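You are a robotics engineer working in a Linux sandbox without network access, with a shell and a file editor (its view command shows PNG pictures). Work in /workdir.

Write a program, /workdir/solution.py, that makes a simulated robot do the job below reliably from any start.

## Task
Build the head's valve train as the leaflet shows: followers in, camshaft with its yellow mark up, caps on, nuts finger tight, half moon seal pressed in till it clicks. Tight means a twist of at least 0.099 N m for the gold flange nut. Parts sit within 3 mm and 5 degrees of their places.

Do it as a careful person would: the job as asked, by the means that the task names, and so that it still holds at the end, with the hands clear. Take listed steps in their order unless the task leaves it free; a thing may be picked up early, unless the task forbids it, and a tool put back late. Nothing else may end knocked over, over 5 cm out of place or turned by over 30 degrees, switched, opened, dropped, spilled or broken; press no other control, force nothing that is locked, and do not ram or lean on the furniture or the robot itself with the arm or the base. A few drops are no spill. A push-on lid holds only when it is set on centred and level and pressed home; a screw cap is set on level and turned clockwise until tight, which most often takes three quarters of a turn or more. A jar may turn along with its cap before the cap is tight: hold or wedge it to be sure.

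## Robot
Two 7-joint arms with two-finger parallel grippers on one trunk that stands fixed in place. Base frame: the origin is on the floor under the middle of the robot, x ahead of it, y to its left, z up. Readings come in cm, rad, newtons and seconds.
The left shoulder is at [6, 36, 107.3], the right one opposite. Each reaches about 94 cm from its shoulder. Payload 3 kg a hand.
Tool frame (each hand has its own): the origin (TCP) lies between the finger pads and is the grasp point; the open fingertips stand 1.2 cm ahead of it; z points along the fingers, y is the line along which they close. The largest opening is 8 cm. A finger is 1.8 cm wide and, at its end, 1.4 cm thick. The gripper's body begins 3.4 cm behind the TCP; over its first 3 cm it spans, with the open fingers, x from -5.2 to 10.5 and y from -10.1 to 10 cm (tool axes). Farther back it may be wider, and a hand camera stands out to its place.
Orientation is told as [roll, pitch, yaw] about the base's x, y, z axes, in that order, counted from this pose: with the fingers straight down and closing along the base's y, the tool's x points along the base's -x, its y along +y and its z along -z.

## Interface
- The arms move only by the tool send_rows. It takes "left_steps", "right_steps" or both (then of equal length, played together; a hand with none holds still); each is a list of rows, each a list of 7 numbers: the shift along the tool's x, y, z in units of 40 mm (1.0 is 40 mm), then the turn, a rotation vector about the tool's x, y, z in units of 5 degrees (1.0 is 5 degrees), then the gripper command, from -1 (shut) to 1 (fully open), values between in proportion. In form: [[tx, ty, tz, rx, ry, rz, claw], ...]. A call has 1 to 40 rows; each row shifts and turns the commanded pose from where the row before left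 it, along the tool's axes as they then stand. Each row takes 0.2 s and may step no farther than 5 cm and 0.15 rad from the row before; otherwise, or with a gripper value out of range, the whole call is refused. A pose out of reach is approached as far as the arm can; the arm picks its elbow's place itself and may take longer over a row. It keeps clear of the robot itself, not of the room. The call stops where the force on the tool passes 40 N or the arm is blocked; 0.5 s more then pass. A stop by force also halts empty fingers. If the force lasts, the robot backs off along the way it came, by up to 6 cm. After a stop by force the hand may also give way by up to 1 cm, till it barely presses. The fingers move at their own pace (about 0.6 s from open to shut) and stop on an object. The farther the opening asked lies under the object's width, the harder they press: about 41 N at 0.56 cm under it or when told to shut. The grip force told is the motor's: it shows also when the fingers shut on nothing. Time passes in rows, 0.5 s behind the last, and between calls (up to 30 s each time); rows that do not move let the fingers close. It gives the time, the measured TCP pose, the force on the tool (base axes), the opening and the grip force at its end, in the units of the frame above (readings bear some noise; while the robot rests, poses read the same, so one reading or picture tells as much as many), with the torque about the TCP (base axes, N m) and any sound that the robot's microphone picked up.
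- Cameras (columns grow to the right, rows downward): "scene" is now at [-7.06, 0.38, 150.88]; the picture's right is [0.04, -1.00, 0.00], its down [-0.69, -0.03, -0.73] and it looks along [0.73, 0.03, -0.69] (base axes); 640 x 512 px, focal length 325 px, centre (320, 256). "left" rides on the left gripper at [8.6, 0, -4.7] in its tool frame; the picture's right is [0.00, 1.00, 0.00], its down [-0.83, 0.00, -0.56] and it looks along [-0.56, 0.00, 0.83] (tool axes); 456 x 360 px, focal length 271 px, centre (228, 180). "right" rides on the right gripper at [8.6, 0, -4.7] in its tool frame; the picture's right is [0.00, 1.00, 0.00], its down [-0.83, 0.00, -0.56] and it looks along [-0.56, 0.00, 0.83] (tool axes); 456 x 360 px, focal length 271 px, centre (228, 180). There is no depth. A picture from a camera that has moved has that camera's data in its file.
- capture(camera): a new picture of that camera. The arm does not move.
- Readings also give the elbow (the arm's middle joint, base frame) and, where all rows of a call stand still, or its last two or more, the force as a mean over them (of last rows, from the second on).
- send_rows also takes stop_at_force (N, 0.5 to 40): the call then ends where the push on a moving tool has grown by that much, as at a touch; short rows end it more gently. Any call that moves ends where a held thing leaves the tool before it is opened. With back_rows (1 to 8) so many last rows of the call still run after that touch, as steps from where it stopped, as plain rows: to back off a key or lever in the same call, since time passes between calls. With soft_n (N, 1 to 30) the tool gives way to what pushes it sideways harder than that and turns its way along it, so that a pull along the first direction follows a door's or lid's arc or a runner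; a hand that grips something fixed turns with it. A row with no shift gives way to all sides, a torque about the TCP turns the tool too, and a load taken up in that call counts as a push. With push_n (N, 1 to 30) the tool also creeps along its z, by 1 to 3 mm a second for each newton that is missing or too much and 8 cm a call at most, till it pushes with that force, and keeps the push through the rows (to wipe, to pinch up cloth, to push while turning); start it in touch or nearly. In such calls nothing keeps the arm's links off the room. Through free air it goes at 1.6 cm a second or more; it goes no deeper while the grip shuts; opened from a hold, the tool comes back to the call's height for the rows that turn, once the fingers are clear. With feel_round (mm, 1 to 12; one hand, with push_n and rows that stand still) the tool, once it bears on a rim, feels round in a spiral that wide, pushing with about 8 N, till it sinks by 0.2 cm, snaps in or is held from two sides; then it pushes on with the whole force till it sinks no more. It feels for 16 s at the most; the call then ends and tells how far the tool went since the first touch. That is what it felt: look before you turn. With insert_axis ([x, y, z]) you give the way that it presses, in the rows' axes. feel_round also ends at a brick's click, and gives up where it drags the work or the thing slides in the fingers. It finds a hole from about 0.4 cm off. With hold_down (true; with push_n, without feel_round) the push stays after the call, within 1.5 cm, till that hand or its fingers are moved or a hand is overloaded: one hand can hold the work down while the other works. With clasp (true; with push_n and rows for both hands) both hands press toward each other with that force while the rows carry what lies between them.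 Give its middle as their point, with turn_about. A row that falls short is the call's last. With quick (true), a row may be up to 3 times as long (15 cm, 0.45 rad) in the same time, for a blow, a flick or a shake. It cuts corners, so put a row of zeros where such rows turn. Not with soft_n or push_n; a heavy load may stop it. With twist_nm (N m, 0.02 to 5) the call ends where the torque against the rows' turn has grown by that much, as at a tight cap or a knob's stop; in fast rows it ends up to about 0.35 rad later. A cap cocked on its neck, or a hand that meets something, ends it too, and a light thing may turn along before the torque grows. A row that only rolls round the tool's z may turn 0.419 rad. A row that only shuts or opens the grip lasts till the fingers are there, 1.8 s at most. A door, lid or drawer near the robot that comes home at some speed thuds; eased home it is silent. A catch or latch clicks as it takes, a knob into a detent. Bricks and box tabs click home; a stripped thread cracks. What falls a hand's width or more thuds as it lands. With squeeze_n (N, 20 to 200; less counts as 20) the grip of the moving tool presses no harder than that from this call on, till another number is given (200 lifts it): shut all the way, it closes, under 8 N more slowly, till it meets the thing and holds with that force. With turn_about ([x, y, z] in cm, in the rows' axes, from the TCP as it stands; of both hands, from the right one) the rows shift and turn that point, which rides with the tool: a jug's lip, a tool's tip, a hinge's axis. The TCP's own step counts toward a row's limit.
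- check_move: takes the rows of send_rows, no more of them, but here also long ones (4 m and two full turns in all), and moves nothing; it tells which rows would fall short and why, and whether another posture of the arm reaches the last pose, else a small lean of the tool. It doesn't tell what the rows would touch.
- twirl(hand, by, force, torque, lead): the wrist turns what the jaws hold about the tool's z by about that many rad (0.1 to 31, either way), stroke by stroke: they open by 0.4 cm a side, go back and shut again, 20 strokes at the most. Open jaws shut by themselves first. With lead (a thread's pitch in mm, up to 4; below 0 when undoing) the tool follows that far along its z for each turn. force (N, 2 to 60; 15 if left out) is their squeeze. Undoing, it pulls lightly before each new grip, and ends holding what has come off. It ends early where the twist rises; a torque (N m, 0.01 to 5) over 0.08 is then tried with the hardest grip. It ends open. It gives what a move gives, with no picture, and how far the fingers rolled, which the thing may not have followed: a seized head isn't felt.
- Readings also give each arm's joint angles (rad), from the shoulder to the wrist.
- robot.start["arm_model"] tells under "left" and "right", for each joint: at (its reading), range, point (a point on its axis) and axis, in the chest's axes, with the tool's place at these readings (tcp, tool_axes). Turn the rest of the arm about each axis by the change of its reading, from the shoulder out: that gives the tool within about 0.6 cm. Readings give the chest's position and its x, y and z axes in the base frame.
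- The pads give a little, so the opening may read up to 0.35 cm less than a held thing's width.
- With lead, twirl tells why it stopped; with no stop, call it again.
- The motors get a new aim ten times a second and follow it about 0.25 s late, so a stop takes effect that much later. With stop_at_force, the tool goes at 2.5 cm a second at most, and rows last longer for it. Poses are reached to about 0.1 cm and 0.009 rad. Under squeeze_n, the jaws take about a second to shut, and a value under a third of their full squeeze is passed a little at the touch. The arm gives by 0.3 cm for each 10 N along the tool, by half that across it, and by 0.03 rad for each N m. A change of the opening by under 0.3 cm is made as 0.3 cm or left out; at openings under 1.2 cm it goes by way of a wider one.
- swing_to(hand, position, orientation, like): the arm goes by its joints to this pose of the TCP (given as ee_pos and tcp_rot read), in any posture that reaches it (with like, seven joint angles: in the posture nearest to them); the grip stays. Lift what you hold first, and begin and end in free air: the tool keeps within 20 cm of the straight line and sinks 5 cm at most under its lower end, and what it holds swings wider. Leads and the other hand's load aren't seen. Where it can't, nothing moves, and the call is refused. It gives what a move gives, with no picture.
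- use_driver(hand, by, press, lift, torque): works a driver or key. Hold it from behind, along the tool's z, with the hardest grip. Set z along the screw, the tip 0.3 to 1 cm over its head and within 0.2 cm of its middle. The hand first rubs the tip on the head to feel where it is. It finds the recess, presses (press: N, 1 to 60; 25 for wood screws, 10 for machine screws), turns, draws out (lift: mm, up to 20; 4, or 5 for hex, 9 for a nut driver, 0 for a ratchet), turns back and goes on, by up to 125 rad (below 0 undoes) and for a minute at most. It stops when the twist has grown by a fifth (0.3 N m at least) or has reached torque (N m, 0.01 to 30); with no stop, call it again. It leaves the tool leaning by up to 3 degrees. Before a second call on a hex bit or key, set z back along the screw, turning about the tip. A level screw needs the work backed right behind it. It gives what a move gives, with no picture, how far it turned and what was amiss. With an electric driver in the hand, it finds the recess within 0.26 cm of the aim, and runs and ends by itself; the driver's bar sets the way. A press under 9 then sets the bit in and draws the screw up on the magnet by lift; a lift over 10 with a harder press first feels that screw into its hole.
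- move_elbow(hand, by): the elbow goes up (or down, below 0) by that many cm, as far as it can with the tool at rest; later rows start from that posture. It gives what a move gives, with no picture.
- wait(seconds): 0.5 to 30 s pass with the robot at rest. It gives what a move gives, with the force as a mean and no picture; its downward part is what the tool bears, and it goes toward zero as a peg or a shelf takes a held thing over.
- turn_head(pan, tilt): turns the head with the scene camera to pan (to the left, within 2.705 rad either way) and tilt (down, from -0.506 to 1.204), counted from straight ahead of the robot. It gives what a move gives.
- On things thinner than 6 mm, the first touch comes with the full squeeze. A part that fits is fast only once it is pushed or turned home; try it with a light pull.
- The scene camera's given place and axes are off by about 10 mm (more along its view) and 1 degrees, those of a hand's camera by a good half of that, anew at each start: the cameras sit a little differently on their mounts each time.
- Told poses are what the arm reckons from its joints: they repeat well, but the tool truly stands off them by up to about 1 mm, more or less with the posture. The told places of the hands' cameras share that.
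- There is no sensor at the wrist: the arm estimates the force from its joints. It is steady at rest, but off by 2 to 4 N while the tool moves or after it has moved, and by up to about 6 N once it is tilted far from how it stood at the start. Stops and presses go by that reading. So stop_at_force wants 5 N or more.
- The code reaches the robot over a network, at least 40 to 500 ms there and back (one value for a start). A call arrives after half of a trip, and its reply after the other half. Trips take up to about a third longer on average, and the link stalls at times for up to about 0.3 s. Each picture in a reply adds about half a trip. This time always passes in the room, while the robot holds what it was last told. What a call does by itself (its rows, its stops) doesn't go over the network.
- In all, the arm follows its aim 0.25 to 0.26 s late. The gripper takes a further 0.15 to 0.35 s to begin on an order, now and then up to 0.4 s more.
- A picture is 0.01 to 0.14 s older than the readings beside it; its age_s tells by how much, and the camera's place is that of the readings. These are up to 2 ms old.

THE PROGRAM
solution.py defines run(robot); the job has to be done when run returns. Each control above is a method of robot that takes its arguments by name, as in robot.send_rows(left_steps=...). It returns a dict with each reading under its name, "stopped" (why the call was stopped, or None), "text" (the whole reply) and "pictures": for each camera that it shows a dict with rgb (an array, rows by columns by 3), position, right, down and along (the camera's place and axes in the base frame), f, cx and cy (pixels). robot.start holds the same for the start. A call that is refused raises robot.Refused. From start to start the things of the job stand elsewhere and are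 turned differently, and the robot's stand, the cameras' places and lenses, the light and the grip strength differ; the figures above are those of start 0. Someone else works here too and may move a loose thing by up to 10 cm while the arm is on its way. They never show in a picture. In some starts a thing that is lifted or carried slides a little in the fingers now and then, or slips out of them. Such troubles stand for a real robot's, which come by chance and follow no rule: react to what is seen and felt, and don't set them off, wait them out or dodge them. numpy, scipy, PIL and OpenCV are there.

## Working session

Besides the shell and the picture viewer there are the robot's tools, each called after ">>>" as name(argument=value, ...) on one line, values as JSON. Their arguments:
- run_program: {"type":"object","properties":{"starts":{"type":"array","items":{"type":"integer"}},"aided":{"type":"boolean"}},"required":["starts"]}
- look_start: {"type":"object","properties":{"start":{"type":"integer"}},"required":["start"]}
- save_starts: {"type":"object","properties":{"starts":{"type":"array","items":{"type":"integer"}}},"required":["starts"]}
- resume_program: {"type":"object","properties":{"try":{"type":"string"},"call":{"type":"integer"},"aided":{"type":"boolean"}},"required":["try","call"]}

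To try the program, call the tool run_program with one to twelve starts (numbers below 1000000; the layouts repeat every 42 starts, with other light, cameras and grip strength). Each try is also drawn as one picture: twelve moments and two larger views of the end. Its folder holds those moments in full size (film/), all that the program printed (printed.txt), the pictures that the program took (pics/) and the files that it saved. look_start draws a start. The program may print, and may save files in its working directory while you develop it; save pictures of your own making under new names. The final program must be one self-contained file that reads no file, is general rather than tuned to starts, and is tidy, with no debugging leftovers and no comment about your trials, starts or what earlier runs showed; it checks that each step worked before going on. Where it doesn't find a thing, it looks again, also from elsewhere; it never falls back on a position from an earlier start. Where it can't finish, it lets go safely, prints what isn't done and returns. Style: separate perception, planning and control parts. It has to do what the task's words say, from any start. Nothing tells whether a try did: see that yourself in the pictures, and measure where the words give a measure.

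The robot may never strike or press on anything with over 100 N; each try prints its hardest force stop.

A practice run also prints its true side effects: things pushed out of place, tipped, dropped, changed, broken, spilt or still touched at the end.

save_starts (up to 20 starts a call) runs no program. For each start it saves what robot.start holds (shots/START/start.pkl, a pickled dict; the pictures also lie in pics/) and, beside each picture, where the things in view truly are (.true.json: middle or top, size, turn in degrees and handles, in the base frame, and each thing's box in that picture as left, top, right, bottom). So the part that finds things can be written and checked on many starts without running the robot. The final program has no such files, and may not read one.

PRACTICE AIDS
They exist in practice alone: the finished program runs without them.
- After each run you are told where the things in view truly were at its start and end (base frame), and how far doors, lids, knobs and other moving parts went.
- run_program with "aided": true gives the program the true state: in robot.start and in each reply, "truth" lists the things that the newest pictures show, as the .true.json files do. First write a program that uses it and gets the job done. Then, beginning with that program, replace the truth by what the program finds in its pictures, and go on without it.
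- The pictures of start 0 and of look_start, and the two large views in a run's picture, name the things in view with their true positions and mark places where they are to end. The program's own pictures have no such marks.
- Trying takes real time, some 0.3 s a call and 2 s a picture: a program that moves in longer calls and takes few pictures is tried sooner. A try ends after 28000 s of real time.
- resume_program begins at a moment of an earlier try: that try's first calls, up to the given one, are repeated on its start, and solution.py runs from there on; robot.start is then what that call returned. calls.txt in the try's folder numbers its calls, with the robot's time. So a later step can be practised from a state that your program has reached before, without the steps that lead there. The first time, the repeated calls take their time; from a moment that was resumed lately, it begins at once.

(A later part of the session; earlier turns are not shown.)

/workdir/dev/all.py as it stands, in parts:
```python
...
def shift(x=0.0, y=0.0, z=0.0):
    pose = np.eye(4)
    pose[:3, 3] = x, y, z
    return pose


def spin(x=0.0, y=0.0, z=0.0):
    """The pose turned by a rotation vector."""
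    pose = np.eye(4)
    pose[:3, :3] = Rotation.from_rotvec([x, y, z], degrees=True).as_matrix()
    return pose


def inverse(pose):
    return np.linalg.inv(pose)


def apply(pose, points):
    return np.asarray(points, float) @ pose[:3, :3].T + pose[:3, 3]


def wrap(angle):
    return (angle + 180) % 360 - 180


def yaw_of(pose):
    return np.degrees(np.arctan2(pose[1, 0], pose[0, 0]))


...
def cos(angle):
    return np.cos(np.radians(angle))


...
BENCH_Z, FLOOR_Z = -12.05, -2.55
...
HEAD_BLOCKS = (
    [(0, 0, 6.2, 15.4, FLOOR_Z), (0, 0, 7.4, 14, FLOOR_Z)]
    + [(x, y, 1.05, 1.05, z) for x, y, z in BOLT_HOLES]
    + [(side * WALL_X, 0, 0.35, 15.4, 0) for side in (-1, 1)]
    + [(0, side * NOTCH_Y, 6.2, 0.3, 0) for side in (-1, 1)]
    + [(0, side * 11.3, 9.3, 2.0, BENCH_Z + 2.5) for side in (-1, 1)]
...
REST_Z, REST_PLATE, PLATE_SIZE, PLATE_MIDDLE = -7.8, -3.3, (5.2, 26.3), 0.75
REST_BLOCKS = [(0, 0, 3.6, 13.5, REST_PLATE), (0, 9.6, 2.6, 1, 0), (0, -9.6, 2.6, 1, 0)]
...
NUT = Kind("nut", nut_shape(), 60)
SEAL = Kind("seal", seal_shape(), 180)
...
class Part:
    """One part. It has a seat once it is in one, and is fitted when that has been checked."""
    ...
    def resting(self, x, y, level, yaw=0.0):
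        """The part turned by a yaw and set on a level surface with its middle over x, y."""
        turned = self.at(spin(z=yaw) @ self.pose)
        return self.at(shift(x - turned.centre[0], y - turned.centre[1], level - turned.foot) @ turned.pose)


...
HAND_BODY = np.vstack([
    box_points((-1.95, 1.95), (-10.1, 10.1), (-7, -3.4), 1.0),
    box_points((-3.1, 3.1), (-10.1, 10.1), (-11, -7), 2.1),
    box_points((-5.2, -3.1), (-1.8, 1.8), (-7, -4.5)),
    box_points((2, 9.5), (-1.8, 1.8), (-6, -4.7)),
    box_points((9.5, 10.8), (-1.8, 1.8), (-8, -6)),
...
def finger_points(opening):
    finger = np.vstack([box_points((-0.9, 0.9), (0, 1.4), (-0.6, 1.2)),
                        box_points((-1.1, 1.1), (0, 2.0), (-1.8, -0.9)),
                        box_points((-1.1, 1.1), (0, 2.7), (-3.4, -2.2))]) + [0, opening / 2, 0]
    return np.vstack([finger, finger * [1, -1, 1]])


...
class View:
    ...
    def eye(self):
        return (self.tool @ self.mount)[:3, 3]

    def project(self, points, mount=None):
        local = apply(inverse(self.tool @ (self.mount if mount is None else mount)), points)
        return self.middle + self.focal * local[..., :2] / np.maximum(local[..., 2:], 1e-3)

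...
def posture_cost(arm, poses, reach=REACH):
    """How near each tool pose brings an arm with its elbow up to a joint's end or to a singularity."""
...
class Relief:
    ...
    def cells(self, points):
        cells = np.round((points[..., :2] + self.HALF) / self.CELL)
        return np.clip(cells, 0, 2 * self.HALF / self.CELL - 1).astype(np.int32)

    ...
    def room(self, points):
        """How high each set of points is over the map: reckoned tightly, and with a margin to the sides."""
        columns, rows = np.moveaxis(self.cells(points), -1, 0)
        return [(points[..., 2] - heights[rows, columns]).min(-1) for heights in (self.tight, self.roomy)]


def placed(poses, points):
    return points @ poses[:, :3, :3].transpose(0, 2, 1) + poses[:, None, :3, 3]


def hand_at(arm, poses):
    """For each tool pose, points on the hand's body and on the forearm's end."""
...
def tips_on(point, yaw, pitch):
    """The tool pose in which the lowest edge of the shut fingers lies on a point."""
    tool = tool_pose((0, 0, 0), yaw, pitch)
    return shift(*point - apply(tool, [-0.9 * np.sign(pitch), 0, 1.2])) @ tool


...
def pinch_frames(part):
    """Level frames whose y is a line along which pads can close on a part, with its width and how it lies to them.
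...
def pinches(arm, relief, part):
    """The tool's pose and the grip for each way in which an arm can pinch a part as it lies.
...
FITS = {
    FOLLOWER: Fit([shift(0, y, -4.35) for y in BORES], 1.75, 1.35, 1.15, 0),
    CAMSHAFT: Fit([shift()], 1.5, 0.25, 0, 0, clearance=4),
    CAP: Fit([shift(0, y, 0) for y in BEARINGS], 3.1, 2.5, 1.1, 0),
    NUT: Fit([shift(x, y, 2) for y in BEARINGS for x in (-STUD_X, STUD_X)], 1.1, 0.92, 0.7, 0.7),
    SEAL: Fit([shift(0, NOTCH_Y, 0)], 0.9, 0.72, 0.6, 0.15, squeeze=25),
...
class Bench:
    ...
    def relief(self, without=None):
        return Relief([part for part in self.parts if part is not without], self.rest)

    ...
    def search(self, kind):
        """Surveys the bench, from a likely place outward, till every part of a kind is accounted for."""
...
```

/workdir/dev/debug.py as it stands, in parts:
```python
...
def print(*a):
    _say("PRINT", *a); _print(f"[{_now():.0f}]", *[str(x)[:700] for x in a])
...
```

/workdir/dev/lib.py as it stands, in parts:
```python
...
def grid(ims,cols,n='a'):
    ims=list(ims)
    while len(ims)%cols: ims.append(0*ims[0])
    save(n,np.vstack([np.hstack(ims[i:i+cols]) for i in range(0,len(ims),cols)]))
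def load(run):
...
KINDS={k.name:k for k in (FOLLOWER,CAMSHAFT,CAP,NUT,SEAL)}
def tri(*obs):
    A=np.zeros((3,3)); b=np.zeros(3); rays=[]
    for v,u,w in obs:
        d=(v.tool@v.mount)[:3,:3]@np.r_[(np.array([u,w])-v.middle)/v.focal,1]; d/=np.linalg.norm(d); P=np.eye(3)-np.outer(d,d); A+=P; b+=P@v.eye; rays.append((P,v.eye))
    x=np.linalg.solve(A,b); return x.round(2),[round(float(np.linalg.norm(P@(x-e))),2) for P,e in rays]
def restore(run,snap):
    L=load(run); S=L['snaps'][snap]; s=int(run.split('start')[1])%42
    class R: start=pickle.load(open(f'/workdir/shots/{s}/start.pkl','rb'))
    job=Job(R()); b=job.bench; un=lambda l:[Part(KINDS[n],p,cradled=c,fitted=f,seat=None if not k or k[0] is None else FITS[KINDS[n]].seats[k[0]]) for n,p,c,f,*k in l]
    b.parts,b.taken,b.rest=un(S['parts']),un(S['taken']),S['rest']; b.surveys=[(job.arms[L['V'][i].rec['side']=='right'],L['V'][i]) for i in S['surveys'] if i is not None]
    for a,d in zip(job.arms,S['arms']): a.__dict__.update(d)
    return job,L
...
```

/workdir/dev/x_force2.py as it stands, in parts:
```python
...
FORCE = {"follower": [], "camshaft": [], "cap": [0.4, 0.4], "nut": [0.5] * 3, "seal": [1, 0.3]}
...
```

View /workdir/view/a.png

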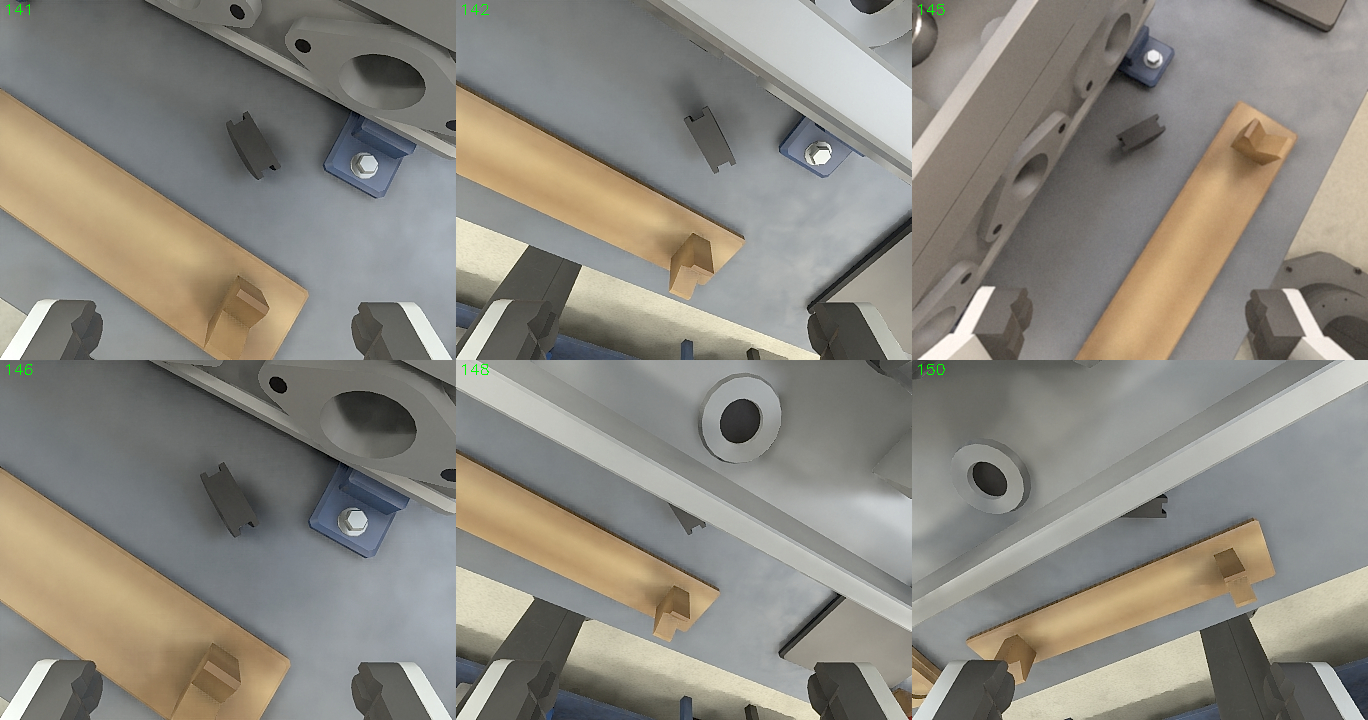

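```bash
cd /workdir; cat > /tmp/a.py <<'E'
exec(open('dev/lib.py').read())
job,L=restore('045_start115',17); b=job.bench
seal=Part(SEAL,shift(-9.8,-6.4,-10.38)@spin(z=59.4)); relief=b.relief(); print('rest',b.rest[:3,3],yaw_of(b.rest))
for m,w,a,t in pinch_frames(seal):
    if abs(wrap(2*yaw_of(m))/2)<25: print(yaw_of(m).round(),w,round(a),round(t))
for arm in job.arms:
    print(arm.side,len(list(pinches(arm,relief,seal))))
    for yaw in (0,180,10,190):
      for pitch in range(-40,61,10):
        T=tips_on(np.array([-9.8+(0.5*np.sign(pitch)*cos(yaw)),-6.4,-11.6]),yaw,pitch)[None]
        pts=hand_at(arm,T); cols,rows=np.moveaxis(relief.cells(pts[0]),-1,0); room=pts[0,:,2]-relief.tight[rows,cols]; k=room.argmin()
        if room[k]>-1.5: print('  ',yaw,pitch,'posture',posture_cost(arm,T).round(1),'body',room[k].round(1),(HAND_BODY[k] if k<len(HAND_BODY) else 'forearm'),pts[0,k].round(1),'fingers',relief.room(placed(T,finger_points(4.8)))[0].round(1))
E
python - < /tmp/a.py
```

```text
rest [-16.846  -0.035  -7.891] -3.0393318123743587
-21.0 3.35 0 -10
-11.0 3.35 0 -20
-1.0 3.35 0 -30
9.0 3.35 0 -40
159.0 3.35 0 -10
169.0 3.35 0 -20
179.0 3.35 0 -30
-171.0 3.35 0 -40
-161.0 1.3 0 40
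19.0 1.3 0 40
left 0
   180 40 posture [6.] body -0.4 [ 9.5 -1.8 -4.7] [-6.1 -4.6 -0.4] fingers [-0.9]
right 0
   180 40 posture [10.7] body -0.4 [ 9.5 -1.8 -4.7] [-6.1 -4.6 -0.4] fingers [-0.9]
```

```bash
cd /workdir; cat > /tmp/a.py <<'E'
exec(open('dev/lib.py').read())
import re
TRUE={"cam follower": "follower", "cam cap": "cap", "gold flange nut": "nut", "half moon seal": "seal"}
for d in sorted(glob.glob('runs/0[34]*')):
    if not os.path.exists(d+'/log.pkl'): continue
    t=open(d+'/log.txt').read()
    m=re.search(r'PRINT stopped: (.*)',t)
    if not m: continue
    kind=next((k for k in KINDS if k in m[1]),None)
    L=pickle.load(open(d+'/log.pkl','rb')); found={}
    for r in L['views'][-60:]:
        for x in r['truth'] or []:
            if TRUE.get(x['name'])==kind:
                c=apply(inverse(r['origin']),x['centre']); found[tuple(c.round(0))]=(c.round(1),x['tilt'])
    odd=[(c,ti) for c,ti in found.values() if not any(np.hypot(*(c-s[:3,3])[:2])<.4 for s in FITS[KINDS[kind]].seats) and (ti>5 or abs(c[1])<19.5 and c[2]<5 or kind=='seal')] if kind else []
    print(d[5:],m[1][:30],'noway',t.count('no way'),*[f'{c} t{ti}' for c,ti in odd[-2:]])
E
python - < /tmp/a.py; for r in 030 031 032 033 034 035 036 037 039 041; do echo -n "$r: "; ls -d runs/${r}_* | wc -l | tr '\n' ' '; grep -c "FORCE\|forced" runs/${r}_*/log.txt | awk -F: '{s+=$2} END{print s}'; done; cat dev/x_force2.py
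```

```text
031_start0 gave up on a follower noway 9 [-57.9   8.8 -82.6] t90 [-58.    8.3 -82.6] t90
031_start1 gave up on a follower noway 2 [ -7.6 -17.3 -10.6] t90 [ -7.5 -17.2 -10.5] t90
031_start14 gave up on a follower noway 5 [-13.2  23.1 -10.5] t90 [ 3.  19.3 -9.7] t0
031_start16 gave up on a follower noway 4 [-16.1  44.9 -82.6] t90 [-5.5 19.4 -9.8] t0
031_start21 gave up on a follower noway 8
031_start7 gave up on a follower noway 10 [-20.9 -37.6 -82.6] t90
030: 6 0
031: 6 27
032: 5 15
033: 4 0
034: 12 0
035: 12 20
036: 12 32
037: 12 32
039: 12 0
041: 12 54

_bring = Bench.bring
_rng = {}
FORCE = {"follower": [], "camshaft": [], "cap": [0.4, 0.4], "nut": [0.5] * 3, "seal": [1, 0.3]}
FAILS, NOWAYS = 0, 1
def _bring2(self, arm, goal, hold=None):
    rng = _rng.setdefault(0, np.random.default_rng(int(abs(self.arms[0].origin[0, 3]) * 1e4) % 9973)) if hold else None
    if hold and not getattr(hold, "spared", False) and not _STATE.get("rescuing") and FORCE[hold.part.kind.name] and rng.random() < FORCE[hold.part.kind.name].pop(0):
        way = route(arm, self.relief(hold.part), goal, apply(hold.pose, hold.part.shape.points[::3]), FITS[hold.part.kind].clearance, 2.6)
        k = max(1, int(rng.uniform(0.08, 0.6) * len(way))); opened = arm.gap + 0.9
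        for each in self.arms:
            if each is not arm: self.park(each)
        if k > 30: arm.play(way[:k - 10]); way = way[k - 10:]; k = 10
        arm.play(way[:k] + [opened] + [way[min(k, len(way) - 1)]] * 3)
        _say("DROP", hold.part.kind.name, "from", hold.part.centre, "at", arm.pose[:3, 3])
        raise Dropped("forced drop")
    if hold: hold.spared = True
    return _bring(self, arm, goal, hold)
Bench.bring = _bring2
_move = Job.move
def _move2(self, part, leg):
    _STATE["rescuing"] = leg.topples
    return _move(self, part, leg)
Job.move = _move2
Job.run_down = lambda self, nut: None
_fit3 = Job.fit
def _fit4(self, kind, seat):
    if kind is FOLLOWER or (kind is NUT and self.done.count(NUT) >= 2): return
    try: _fit3(self, kind, seat)
    except Stuck as s:
        print("STUCK", s); _STATE["fails"] = 0
        if kind is SEAL or "cpu" in str(s): raise
        if kind is CAMSHAFT: FITS[CAP].seats = []; FITS[NUT].seats = []
Job.fit = _fit4
def _build(self):
    self.prepare()
    for kind, fit in FITS.items():
        for seat in fit.seats:
            self.fit(kind, seat); self.done.append(kind)
        if kind is CAP and fit.seats: self.fit(CAMSHAFT, FITS[CAMSHAFT].seats[0])
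Job.build = _buildTraceback (most recent call last):
  File "<stdin>", line 14, in <module>
KeyError: 'tilt'
```

```bash
cd /workdir; cat > /tmp/a.py <<'E'
exec(open('dev/lib.py').read())
import re
TRUE={"cam follower": "follower", "cam cap": "cap", "gold flange nut": "nut", "half moon seal": "seal"}
from collections import Counter
tot=Counter()
for d in sorted(glob.glob('runs/03[2-9]*')+glob.glob('runs/04*')):
    if not os.path.exists(d+'/log.pkl'): continue
    t=open(d+'/log.txt').read(); L=None
    for m in re.finditer(r'DROP (\w+)',t): tot[m[1]]+=1
    for m in re.finditer(r'\[ *([\d.]+)\] +PRINT (?:stopped:|STUCK) (.*)',t):
        kind=next((k for k in KINDS if k in m[2]),None)
        if kind in (None,'camshaft'): continue
        L=L or pickle.load(open(d+'/log.pkl','rb')); found={}
        for r in [r for r in L['views'] if r['time']<float(m[1])][-60:]:
            for x in r['truth'] or []:
                if TRUE.get(x['name'])==kind:
                    c=apply(inverse(r['origin']),x['centre']); found[tuple(c.round(0))]=(c.round(1),x.get('tilt',0))
        odd=[(c,ti) for c,ti in found.values() if not any(np.hypot(*(c-s[:3,3])[:2])<.4 for s in FITS[KINDS[kind]].seats) and (ti>5 or abs(c[1])<19.5 and c[2]<5 or kind=='seal')]
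        print(d[5:],m[2][:30],'noway',t.count('no way'),*[f'{c} t{ti}' for c,ti in odd[-2:]])
print(tot)
E
python - < /tmp/a.py
```

```text
035_start30 gave up on a seal noway 15 [-2.1 -1.9 -1.7] t0
035_start30 gave up on a seal noway 15 [-2.1 -1.9 -1.7] t0
039_start102 no nut is to be seen noway 0 [ -7.6 -12.1 -10.8] t0
043_start105 gave up on a seal noway 19 [-13.8 -21.3 -10.5] t0
043_start110 gave up on a nut noway 2 [-11.4 -18.5 -10.8] t0
045_start115 gave up on a seal noway 10
045_start122 no nut is to be seen noway 0 [ -4.1 -14.7 -11.4] t90
Counter({'follower': 114, 'seal': 83, 'camshaft': 58, 'cap': 48, 'nut': 27})
```

```bash
cd /workdir; cat > dev/lanemap.py <<'E'
job,L=restore('045_start115',17); b=job.bench
def lanemap(rests=(-16.8,-15.0)):
  for rx in rests:
    b.rest=shift(rx,0,REST_Z); relief=b.relief(); rng=np.random.default_rng(0); print('rest',rx,' columns y=-18..18 step 3;  nut | seal (of 4 poses)')
    tot=np.zeros(2)
    for x in (-7.5,-8.3,-9,-10,-11,-12):
        s=''
        for j,kind in enumerate((NUT,SEAL)):
            for y in range(-18,19,3):
                n=0
                for tilt in ((0,180,90,90) if kind is NUT else (0,180,90,90)):
                    p=Part(kind,spin(x=tilt)).resting(x,y,BENCH_Z,rng.uniform(0,360))
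                    n+=any(next(pinches(a,relief,p),None) is not None for a in job.arms)
                s+=str(n) if n else '.'; tot[j]+=n
            s+=' | '
        print('%5.1f'%x,s,flush=True)
    print(tot/6/13/4)
E
(echo "exec(open('dev/lib.py').read()); exec(open('dev/lanemap.py').read()); lanemap()") | timeout 570 python -
```

```text
rest -16.8  columns y=-18..18 step 3;  nut | seal (of 4 poses)
 -7.5 4...........4 | 4...........4 | 
 -8.3 4...........4 | 4...........4 | 
 -9.0 4....2.2....4 | 4......1....4 | 
-10.0 43..33221..34 | 42...2.3...34 | 
-11.0 4424324424344 | 4422444422244 | 
-12.0 4432242423344 | 4444334234444 | 
[0.442 0.423]
rest -15.0  columns y=-18..18 step 3;  nut | seal (of 4 poses)
 -7.5 4...........4 | 4...........4 | 
 -8.3 4...........4 | 4...........4 | 
 -9.0 4...........4 | 4...........4 | 
-10.0 42...22....34 | 41.....2...14 | 
-11.0 44.........34 | 43.1.1.....34 | 
-12.0 44.........34 | 42.1.11....44 | 
[0.228 0.221]
```

```bash
cd /workdir; cat > /tmp/a.py <<'E'
exec(open('dev/lib.py').read())
job,L=restore('045_start115',17); b=job.bench; V=L['V']; ims=[]
def wire(im,v,pose,blocks,low):
    for x,y,dx,dy,top in blocks:
        P=apply(pose,[[x+i*dx,y+j*dy,top] for i,j in ((-1,-1),(1,-1),(1,1),(-1,1),(-1,-1))]); Q=np.concatenate([np.linspace(a,c,30) for a,c in zip(P,P[1:])])
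        for u in v.project(Q)*1.5: 
            if abs(u).max()<2000: cv2.circle(im,(int(u[0]),int(u[1])),1,(255,0,0),-1)
for i in (141,145):
    v=V[i]; im=cv2.resize((255*(v.rgb/255)**.7).astype(np.uint8),None,fx=1.5,fy=1.5,interpolation=cv2.INTER_CUBIC)
    wire(im,v,b.rest,REST_BLOCKS,0); wire(im,v,np.eye(4),[HEAD_BLOCKS[1]]+[k for k in HEAD_BLOCKS if k[2]==9.3],0); ims.append(im)
grid(ims,2)
print(tri((V[141],366,165),(V[145],241,58),(V[146],353,161)))
E
python - < /tmp/a.py
```

```text
(array([ -7.63, -12.17, -11.24]), [0.07, 0.03, 0.05])
```

View /workdir/view/a.png

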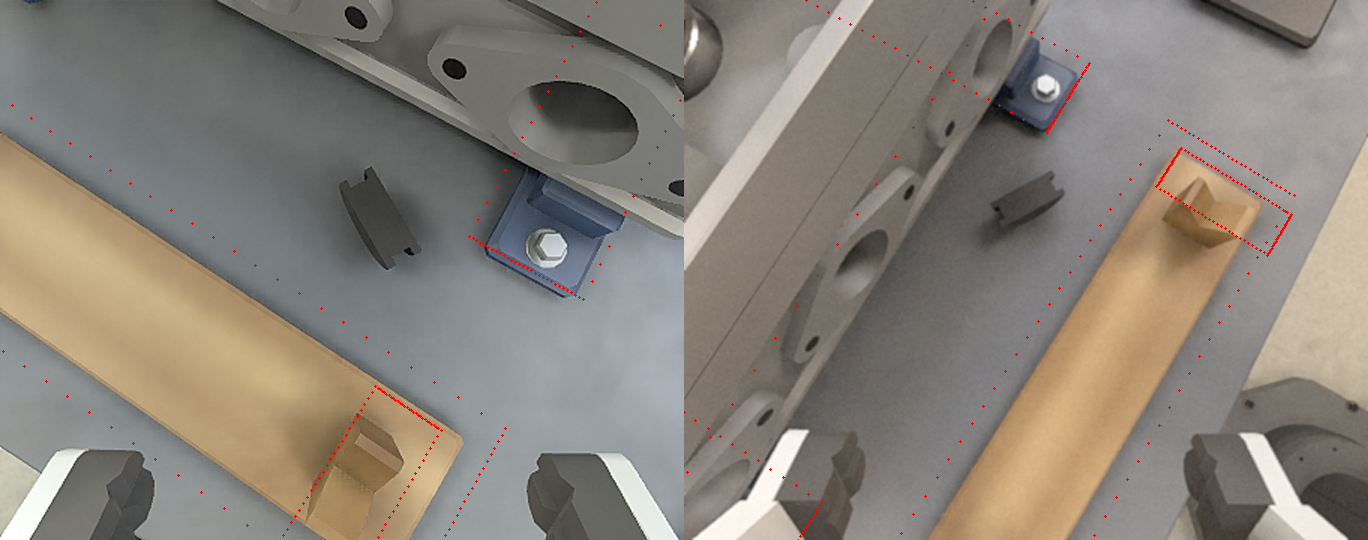

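```bash
cd /workdir; ls; ls dev dev/src; wc -l dev/src/*; cat dev/build.sh; ls runs | tail -20
```

```text
dev
pics
runs
shots
solution.py
start0
summ.py
view
dev:
Q.pkl
all.py
ba0.py
base.py
base2.py
brief.sh
build.sh
cover.py
cs_cases.pkl
cs_cases.py
cs_load.py
cs_new.py
csstory.py
debug.py
drops.py
e1.py
e10.py
e11.py
e12.py
e13.py
e14.py
e2.py
e3.py
e4.py
e5.py
e6.py
e7.py
e8.py
e9.py
ed.py
landings.pkl
lanemap.py
lg.sh
lib.py
meas.py
mont.py
ms_eval.py
ms_res0.pkl
ms_res1.pkl
ms_set.pkl
ms_set.py
ms_show.py
natural.py
pairs.py
plan_test.py
resume.py
sheet.py
show.py
slides.py
src
src_028
src_029
src_032
src_034
src_035
src_037
src_041
src_043
story.py
tools.py
x_data.py
x_drop.py
x_elbow.py
x_fol.py
x_force.py
x_force2.py
x_force3.py
x_ident.py
x_lobe.py
x_prep.py
x_resume.py
x_skip.py
x_tmp.py
x_wrist.py

dev/src:
a_geometry.py
b_things.py
c_perception.py
d_finding.py
e_planning.py
f_control.py
g_job.py
   161 dev/src/a_geometry.py
   179 dev/src/b_things.py
   121 dev/src/c_perception.py
   369 dev/src/d_finding.py
   539 dev/src/e_planning.py
   158 dev/src/f_control.py
   720 dev/src/g_job.py
  2247 total
#!/bin/bash
# usage: build.sh [final | extra.py ...]
cd /workdir
if [ "$1" = final ]; then cat dev/src/*.py > solution.py; else cat dev/src/*.py dev/debug.py "$@" > solution.py; fi
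python -c "import ast;ast.parse(open('/workdir/solution.py').read())" && wc -l solution.py
043_start108
043_start109
043_start110
043_start111
043_start112
043_start113
043_start114
044_start110
045_start105
045_start115
045_start116
045_start117
045_start118
045_start119
045_start120
045_start121
045_start122
045_start123
045_start124
045_start125
```

```bash
cd /workdir; cat dev/src/a_geometry.py dev/src/b_things.py
```

```text
"""Builds the valve train of a cylinder head with two arms.

The order is the leaflet's: followers, camshaft, caps, nuts, half moon seal.
Lengths are in cm, angles in degrees and forces in N; a pose is a 4 x 4 matrix.

The file has five parts: geometry, perception, planning, control and the job.
"""
import itertools
from contextlib import suppress
from dataclasses import dataclass, replace

import cv2
import numpy as np
from scipy.ndimage import gaussian_filter1d, map_coordinates
from scipy.optimize import least_squares
from scipy.spatial.transform import Rotation


class Trouble(Exception):
    """A step did not work out; the caller may try it again."""


# ============================================================================
# Geometry: poses, and the shapes of the head, the parts and the hand
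# ============================================================================

def shift(x=0.0, y=0.0, z=0.0):
    pose = np.eye(4)
    pose[:3, 3] = x, y, z
    return pose


def spin(x=0.0, y=0.0, z=0.0):
    """The pose turned by a rotation vector."""
    pose = np.eye(4)
    pose[:3, :3] = Rotation.from_rotvec([x, y, z], degrees=True).as_matrix()
    return pose


def inverse(pose):
    return np.linalg.inv(pose)


def apply(pose, points):
    return np.asarray(points, float) @ pose[:3, :3].T + pose[:3, 3]


def wrap(angle):
    return (angle + 180) % 360 - 180


def yaw_of(pose):
    return np.degrees(np.arctan2(pose[1, 0], pose[0, 0]))


def unrolled(pose):
    """The pose turned about its own y till its z is on top."""
    return pose @ spin(y=np.degrees(np.arctan2(pose[2, 0], pose[2, 2])))


def angle_between(a, b):
    return np.degrees(np.arccos(np.clip(a @ b / np.linalg.norm(a) / np.linalg.norm(b), -1, 1)))


def sin(angle):
    return np.sin(np.radians(angle))


def cos(angle):
    return np.cos(np.radians(angle))


FINGERS_DOWN = spin(y=180)


def tool_pose(position, yaw=0.0, pitch=0.0, roll=0.0):
    """A positive pitch leans the wrist away from the camera's side."""
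    return shift(*position) @ spin(z=yaw) @ spin(y=pitch) @ spin(x=roll) @ FINGERS_DOWN


def arc(radius, start=0, end=360, count=24):
    angles = np.linspace(start, end, count, endpoint=end - start < 360)
    return radius * np.c_[cos(angles), sin(angles)]


class Prism:
    """An anticlockwise outline drawn out from low to high along the last of its axes."""

    GRAIN = 0.04

    def __init__(self, outline, low, high, axes="xyz"):
        self.outline, self.low, self.high = np.array(outline, float), low, high
        self.axes = np.eye(3)[["xyz".index(axis) for axis in axes]]
        self.corner = self.outline.min(0) - 2 * self.GRAIN
        cells = np.round((self.outline - self.corner) / self.GRAIN).astype(np.int32)
        mask = cv2.fillPoly(np.zeros(cells.max(0)[::-1] + 3, np.uint8), [cells], 1)
        self.mask = cv2.erode(mask, np.ones((3, 3), np.uint8)).T > 0

    @property
    def corners(self):
        return np.array([[*corner, level] for corner in self.outline for level in (self.low, self.high)]) @ self.axes

    def contains(self, points):
        local = points @ self.axes.T
        cells = np.round((local[..., :2] - self.corner) / self.GRAIN).astype(int)
        cells = np.clip(cells, 0, np.array(self.mask.shape) - 1)
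        between = (local[..., 2] > self.low + self.GRAIN) & (local[..., 2] < self.high - self.GRAIN)
        return between & self.mask[cells[..., 0], cells[..., 1]]

    def edges(self, spacing):
        """Rows of point, tangent, normal (only where the surface is round) and dark side."""
        rows, none = [], np.zeros(3)
        sides = np.roll(self.outline, -1, 0) - self.outline
        normals = sides[:, ::-1] * [1, -1] / np.linalg.norm(sides, axis=1)[:, None]
        for corner, side, normal, before in zip(self.outline, sides, normals, np.roll(normals, 1, 0)):
            for share, level in itertools.product(shares(np.linalg.norm(side), spacing), (self.low, self.high)):
                rows.append([[*corner + share * side, level], [-normal[1], normal[0], 0], none, none])
            rounded = [*(normal + before) / 2, 0] if angle_between(normal, before) < 25 else none
            for share in shares(self.high - self.low, spacing):
                rows.append([[*corner, self.low + share * (self.high - self.low)], [0, 0, 1], rounded, none])
        return np.array(rows, float) @ self.axes


def shares(length, spacing):
    count = max(1, round(length / spacing))
    return (np.arange(count) + 0.5) / count


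def dark_disc(centre, radius, count=24):
    """Edge rows of a hole or a dark face that looks along z."""
    outward = np.c_[arc(1, count=count), np.zeros(count)]
    return np.stack([centre + radius * outward, np.cross([0, 0, 1], outward), 0 * outward, -outward], 1)


class Shape:
    """A part as the cameras see it: the edges of some prisms, and its dark discs."""

    def __init__(self, prisms, discs=(), spacing=0.25):
        self.prisms = prisms
        self.rows = np.concatenate([prism.edges(spacing) for prism in prisms] + list(discs))
        self.centre = (self.points.min(0) + self.points.max(0)) / 2
        self.radius = np.linalg.norm(self.points - self.centre, axis=1).max()
        self.girth = np.linalg.norm((self.points - self.centre)[:, :2], axis=1).max()

    @property
    def points(self):
        return self.rows[:, 0]

    @property
    def height(self):
        return max(prism.corners[:, 2].max() for prism in self.prisms)

    def seen_from(self, eye):
        """The edge rows that show from a point of the part's own frame."""
        sight = eye - self.points
        sight /= np.linalg.norm(sight, axis=1)[:, None]
        shows = np.abs(np.sum(self.rows[:, 2] * sight, 1)) < sin(7.5)
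        shows &= np.abs(np.sum(self.rows[:, 1] * sight, 1)) < cos(20)
        rays = self.points[shows, None] + np.geomspace(0.1, 6, 24)[:, None] * sight[shows, None]
        hidden = np.any([prism.contains(rays).any(1) for prism in self.prisms], 0)
        return self.rows[shows][~hidden]


# The head's frame lies on the camshaft's axis at the middle bearing, with z up,
# y toward the seal's end and x across, away from the robot.
BORES = (-12.3, -6.9, -2.7, 2.7, 6.9, 12.3)
BEARINGS = (0.0, 9.6, -9.6)
STUD_X, STUD_TOP = 2.4, 3.1
WALL_X, NOTCH_Y = 5.85, 15.2
BENCH_Z, FLOOR_Z = -12.05, -2.55
BOLT_HOLES = np.array([[x, y, -2.25] for x in (-4.2, 4.2) for y in (-13.7, -4.8, 4.8, 13.7)])
BOLT_HOLE_RADIUS = 0.46

# Obstacles are blocks of (middle x, middle y, half x, half y, top) in their owner's frame.
HEAD_BLOCKS = (
    [(0, 0, 6.2, 15.4, FLOOR_Z), (0, 0, 7.4, 14, FLOOR_Z)]
    + [(x, y, 1.05, 1.05, z) for x, y, z in BOLT_HOLES]
    + [(side * WALL_X, 0, 0.35, 15.4, 0) for side in (-1, 1)]
    + [(0, side * NOTCH_Y, 6.2, 0.3, 0) for side in (-1, 1)]
    + [(0, side * 11.3, 9.3, 2.0, BENCH_Z + 2.5) for side in (-1, 1)]
    + [(0, y, 3.35, 0.8, 0) for y in BEARINGS]
    + [(x, y, 0.4, 0.4, STUD_TOP) for x in (-STUD_X, STUD_X) for y in BEARINGS])
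LEAFLET_BLOCKS = [(22.7 + step, 0, 10, 22.8, 1.6 * step - 2.9) for step in range(18)]
RACK_POSE, RACK_BLOCKS = shift(-4.4, 36.8) @ spin(z=8), [(37, 16.5, 38, 17.5, 16.5)]
IGNITION_BLOCKS = [(0, -73, 25, 20, 5), (35, -65, 20, 20, 18), (-17.2, -43, 1.5, 6.5, -7.5), (13.5, -43, 1.5, 6.5, -7.5)]
FIXED_BLOCKS = HEAD_BLOCKS + LEAFLET_BLOCKS + IGNITION_BLOCKS
REST_Z, REST_PLATE, PLATE_SIZE, PLATE_MIDDLE = -7.8, -3.3, (5.2, 26.3), 0.75
REST_BLOCKS = [(0, 0, 3.6, 13.5, REST_PLATE), (0, 9.6, 2.6, 1, 0), (0, -9.6, 2.6, 1, 0)]

SPROCKET_Y, MARK_RADIUS = -16.45, 3.6

# Each journal and the lobes beside it show as three bright bands on the dark shaft: rows of y and radius.
BANDS = np.array([(y + step, radius) for y in BEARINGS for step, radius in (
    (-4.1, 1.1), (-2.7, 1.7), (-1.45, 1.5), (0, 1.3), (1.45, 1.5), (2.7, 1.7), (4.1, 1.1))])


@dataclass(eq=False)
class Kind:
    """A sort of part. Its frame has the axes of the head's when it is built in.

    It looks the same after a turn by symmetry about its z. Fallen, it lies with one of the tilts about its x.
    """

    name: str
    shape: Shape
    symmetry: int
    tilts: tuple = (0, 90, 180)


def follower_shape():
    return Shape([Prism(arc(1.48), 0, 2.55)], [dark_disc([0, 0, 2.6], 1.215, 48)])


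def camshaft_shape():
    stretches = [(1.1, SPROCKET_Y, 14.0), (3.1, SPROCKET_Y - 0.35, SPROCKET_Y + 0.35)]
    stretches += [(1.2, y - 0.9, y + 0.9) for y in BEARINGS]
    stretches += [(1.6, y - 0.7, y + 0.7) for y in BORES]
    stretches += [(1.55, y - 0.15, y + 0.15) for y in (-8.45, -10.75)]
    return Shape([Prism(arc(radius), low, high, "zxy") for radius, low, high in stretches], spacing=0.4)


def cap_shape():
    back = [(3.35, 0), (3.35, 1.9), (1.7, 2), (0.8, 2.12), (-0.8, 2.12), (-1.7, 2), (-3.35, 1.9), (-3.35, 0)]
    body = Prism(np.vstack([back, arc(1.2, 180, 0, 12)]), -0.8, 0.8, "xzy")
    return Shape([body], [dark_disc([x, 0, z], 0.42) for x in (-STUD_X, STUD_X) for z in (0, 2)])


def nut_shape():
    prisms = [Prism(arc(0.75, count=6), 0.15, 1.05), Prism(arc(0.78), 0, 0.15)]
    return Shape(prisms, [dark_disc([0, 0, z], 0.38) for z in (0, 1.1)], spacing=0.12)


def seal_shape(cradled=False):
    layers = [(1.67, -0.66, -0.35), (1.4, -0.55, 0.55), (1.67, 0.35, 0.66)]
    prisms = [Prism(arc(radius, 180, 360, 13), low, high, "xzy") for radius, low, high in layers]
    if cradled:
        block = [(-2.42, -0.84), (-2.42, -1.75), (2.42, -1.75), (2.42, -0.84)]
        prisms.append(Prism(np.vstack([block, arc(1.67, 330, 210, 9)]), -0.7, 0.7, "xzy"))
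    shape = Shape(prisms, spacing=0.15)
    flush = np.all(np.abs(shape.points) < [1.38, 0.6, 0.01], 1) | (np.abs(np.abs(shape.points[:, 1]) - 0.55) < 1e-6)
    shape.rows = shape.rows[~flush]
    return shape


FOLLOWER = Kind("follower", follower_shape(), 10, (0, 25, 48, 70, 90, 110, 132, 155, 180))
CAMSHAFT = Kind("camshaft", camshaft_shape(), 360)
CAP = Kind("cap", cap_shape(), 180)
NUT = Kind("nut", nut_shape(), 60)
SEAL = Kind("seal", seal_shape(), 180)
CRADLED_SEAL = seal_shape(cradled=True)


@dataclass(eq=False)
class Part:
    """One part. It has a seat once it is in one, and is fitted when that has been checked."""

    kind: Kind
    pose: np.ndarray
    cradled: bool = False
    seat: np.ndarray = None
    fitted: bool = False

    @property
    def shape(self):
        return CRADLED_SEAL if self.cradled else self.kind.shape

    @property
    def centre(self):
        return apply(self.pose, self.shape.centre)

    @property
    def foot(self):
        return apply(self.pose, self.shape.points)[:, 2].min()

    @property
    def core(self):
        """Points well inside the part."""
        return apply(self.pose, self.shape.centre + 0.7 * (self.shape.points[::5] - self.shape.centre))

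    @property
    def upright(self):
        return self.kind is CAMSHAFT or self.pose[2, 2] > cos(12)

    @property
    def over_seat(self):
        return self.pose[2, 3] - self.seat[2, 3]

    @property
    def in_head(self):
        return np.all(np.abs(self.centre[:2]) < [7, 16]) and self.centre[2] > FLOOR_Z - 2

    @property
    def in_wall(self):
        """Whether the part would pass through one of the head's walls."""
        x, y, z = np.abs(apply(self.pose, self.shape.points) - [0, 0, FLOOR_Z / 2]).T
        return np.any((np.abs(np.maximum(x - WALL_X, y - NOTCH_Y)) < 0.13) & (x > 2) & (z < 0.85))

    def at(self, pose):
        return replace(self, pose=pose)

    def overlaps(self, other):
        if np.linalg.norm(self.centre - other.centre) > self.shape.radius + other.shape.radius:
            return False
        core = apply(inverse(other.pose), self.core)
        return np.any([prism.contains(core) for prism in other.shape.prisms], 0).mean() > 0.1

    def resting(self, x, y, level, yaw=0.0):
        """The part turned by a yaw and set on a level surface with its middle over x, y."""
        turned = self.at(spin(z=yaw) @ self.pose)
        return self.at(shift(x - turned.centre[0], y - turned.centre[1], level - turned.foot) @ turned.pose)


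def box_points(x, y, z, spacing=0.9):
    """Points on the faces of a box that is given by its three spans."""
    ticks = [np.linspace(low, high, int(np.ceil(abs(high - low) / spacing)) + 1) for low, high in (x, y, z)]
    points = np.stack(np.meshgrid(*ticks), -1).reshape(-1, 3)
    return points[np.any((points == [x[0], y[0], z[0]]) | (points == [x[1], y[1], z[1]]), 1)]


# The hand in its tool frame: body, rear tab, camera and wrist.
CAMERA_MOUNT = shift(8.6, 0, -4.7) @ spin(y=-34.17) @ spin(z=90)
HAND_BODY = np.vstack([
    box_points((-1.95, 1.95), (-10.1, 10.1), (-7, -3.4), 1.0),
    box_points((-3.1, 3.1), (-10.1, 10.1), (-11, -7), 2.1),
    box_points((-5.2, -3.1), (-1.8, 1.8), (-7, -4.5)),
    box_points((2, 9.5), (-1.8, 1.8), (-6, -4.7)),
    box_points((9.5, 10.8), (-1.8, 1.8), (-8, -6)),
    box_points((-4.8, 4.8), (-9.5, 9.5), (-15, -11), 2.4),
    box_points((-4.8, 4.8), (-4.8, 4.8), (-28, -15), 2.4)])
WRIST_BACK, WRIST_OFFSET, WRIST_RADIUS = 20.7, 8.8, 5.5

# The forearm's end round the wrist, with x away from the shoulder and y toward the other arm.
FOREARM_END = box_points((-14, 6), (-6, 14), (-6, 6), 3.4)


def finger_points(opening):
    finger = np.vstack([box_points((-0.9, 0.9), (0, 1.4), (-0.6, 1.2)),
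                        box_points((-1.1, 1.1), (0, 2.0), (-1.8, -0.9)),
                        box_points((-1.1, 1.1), (0, 2.7), (-3.4, -2.2))]) + [0, opening / 2, 0]
    return np.vstack([finger, finger * [1, -1, 1]])
```

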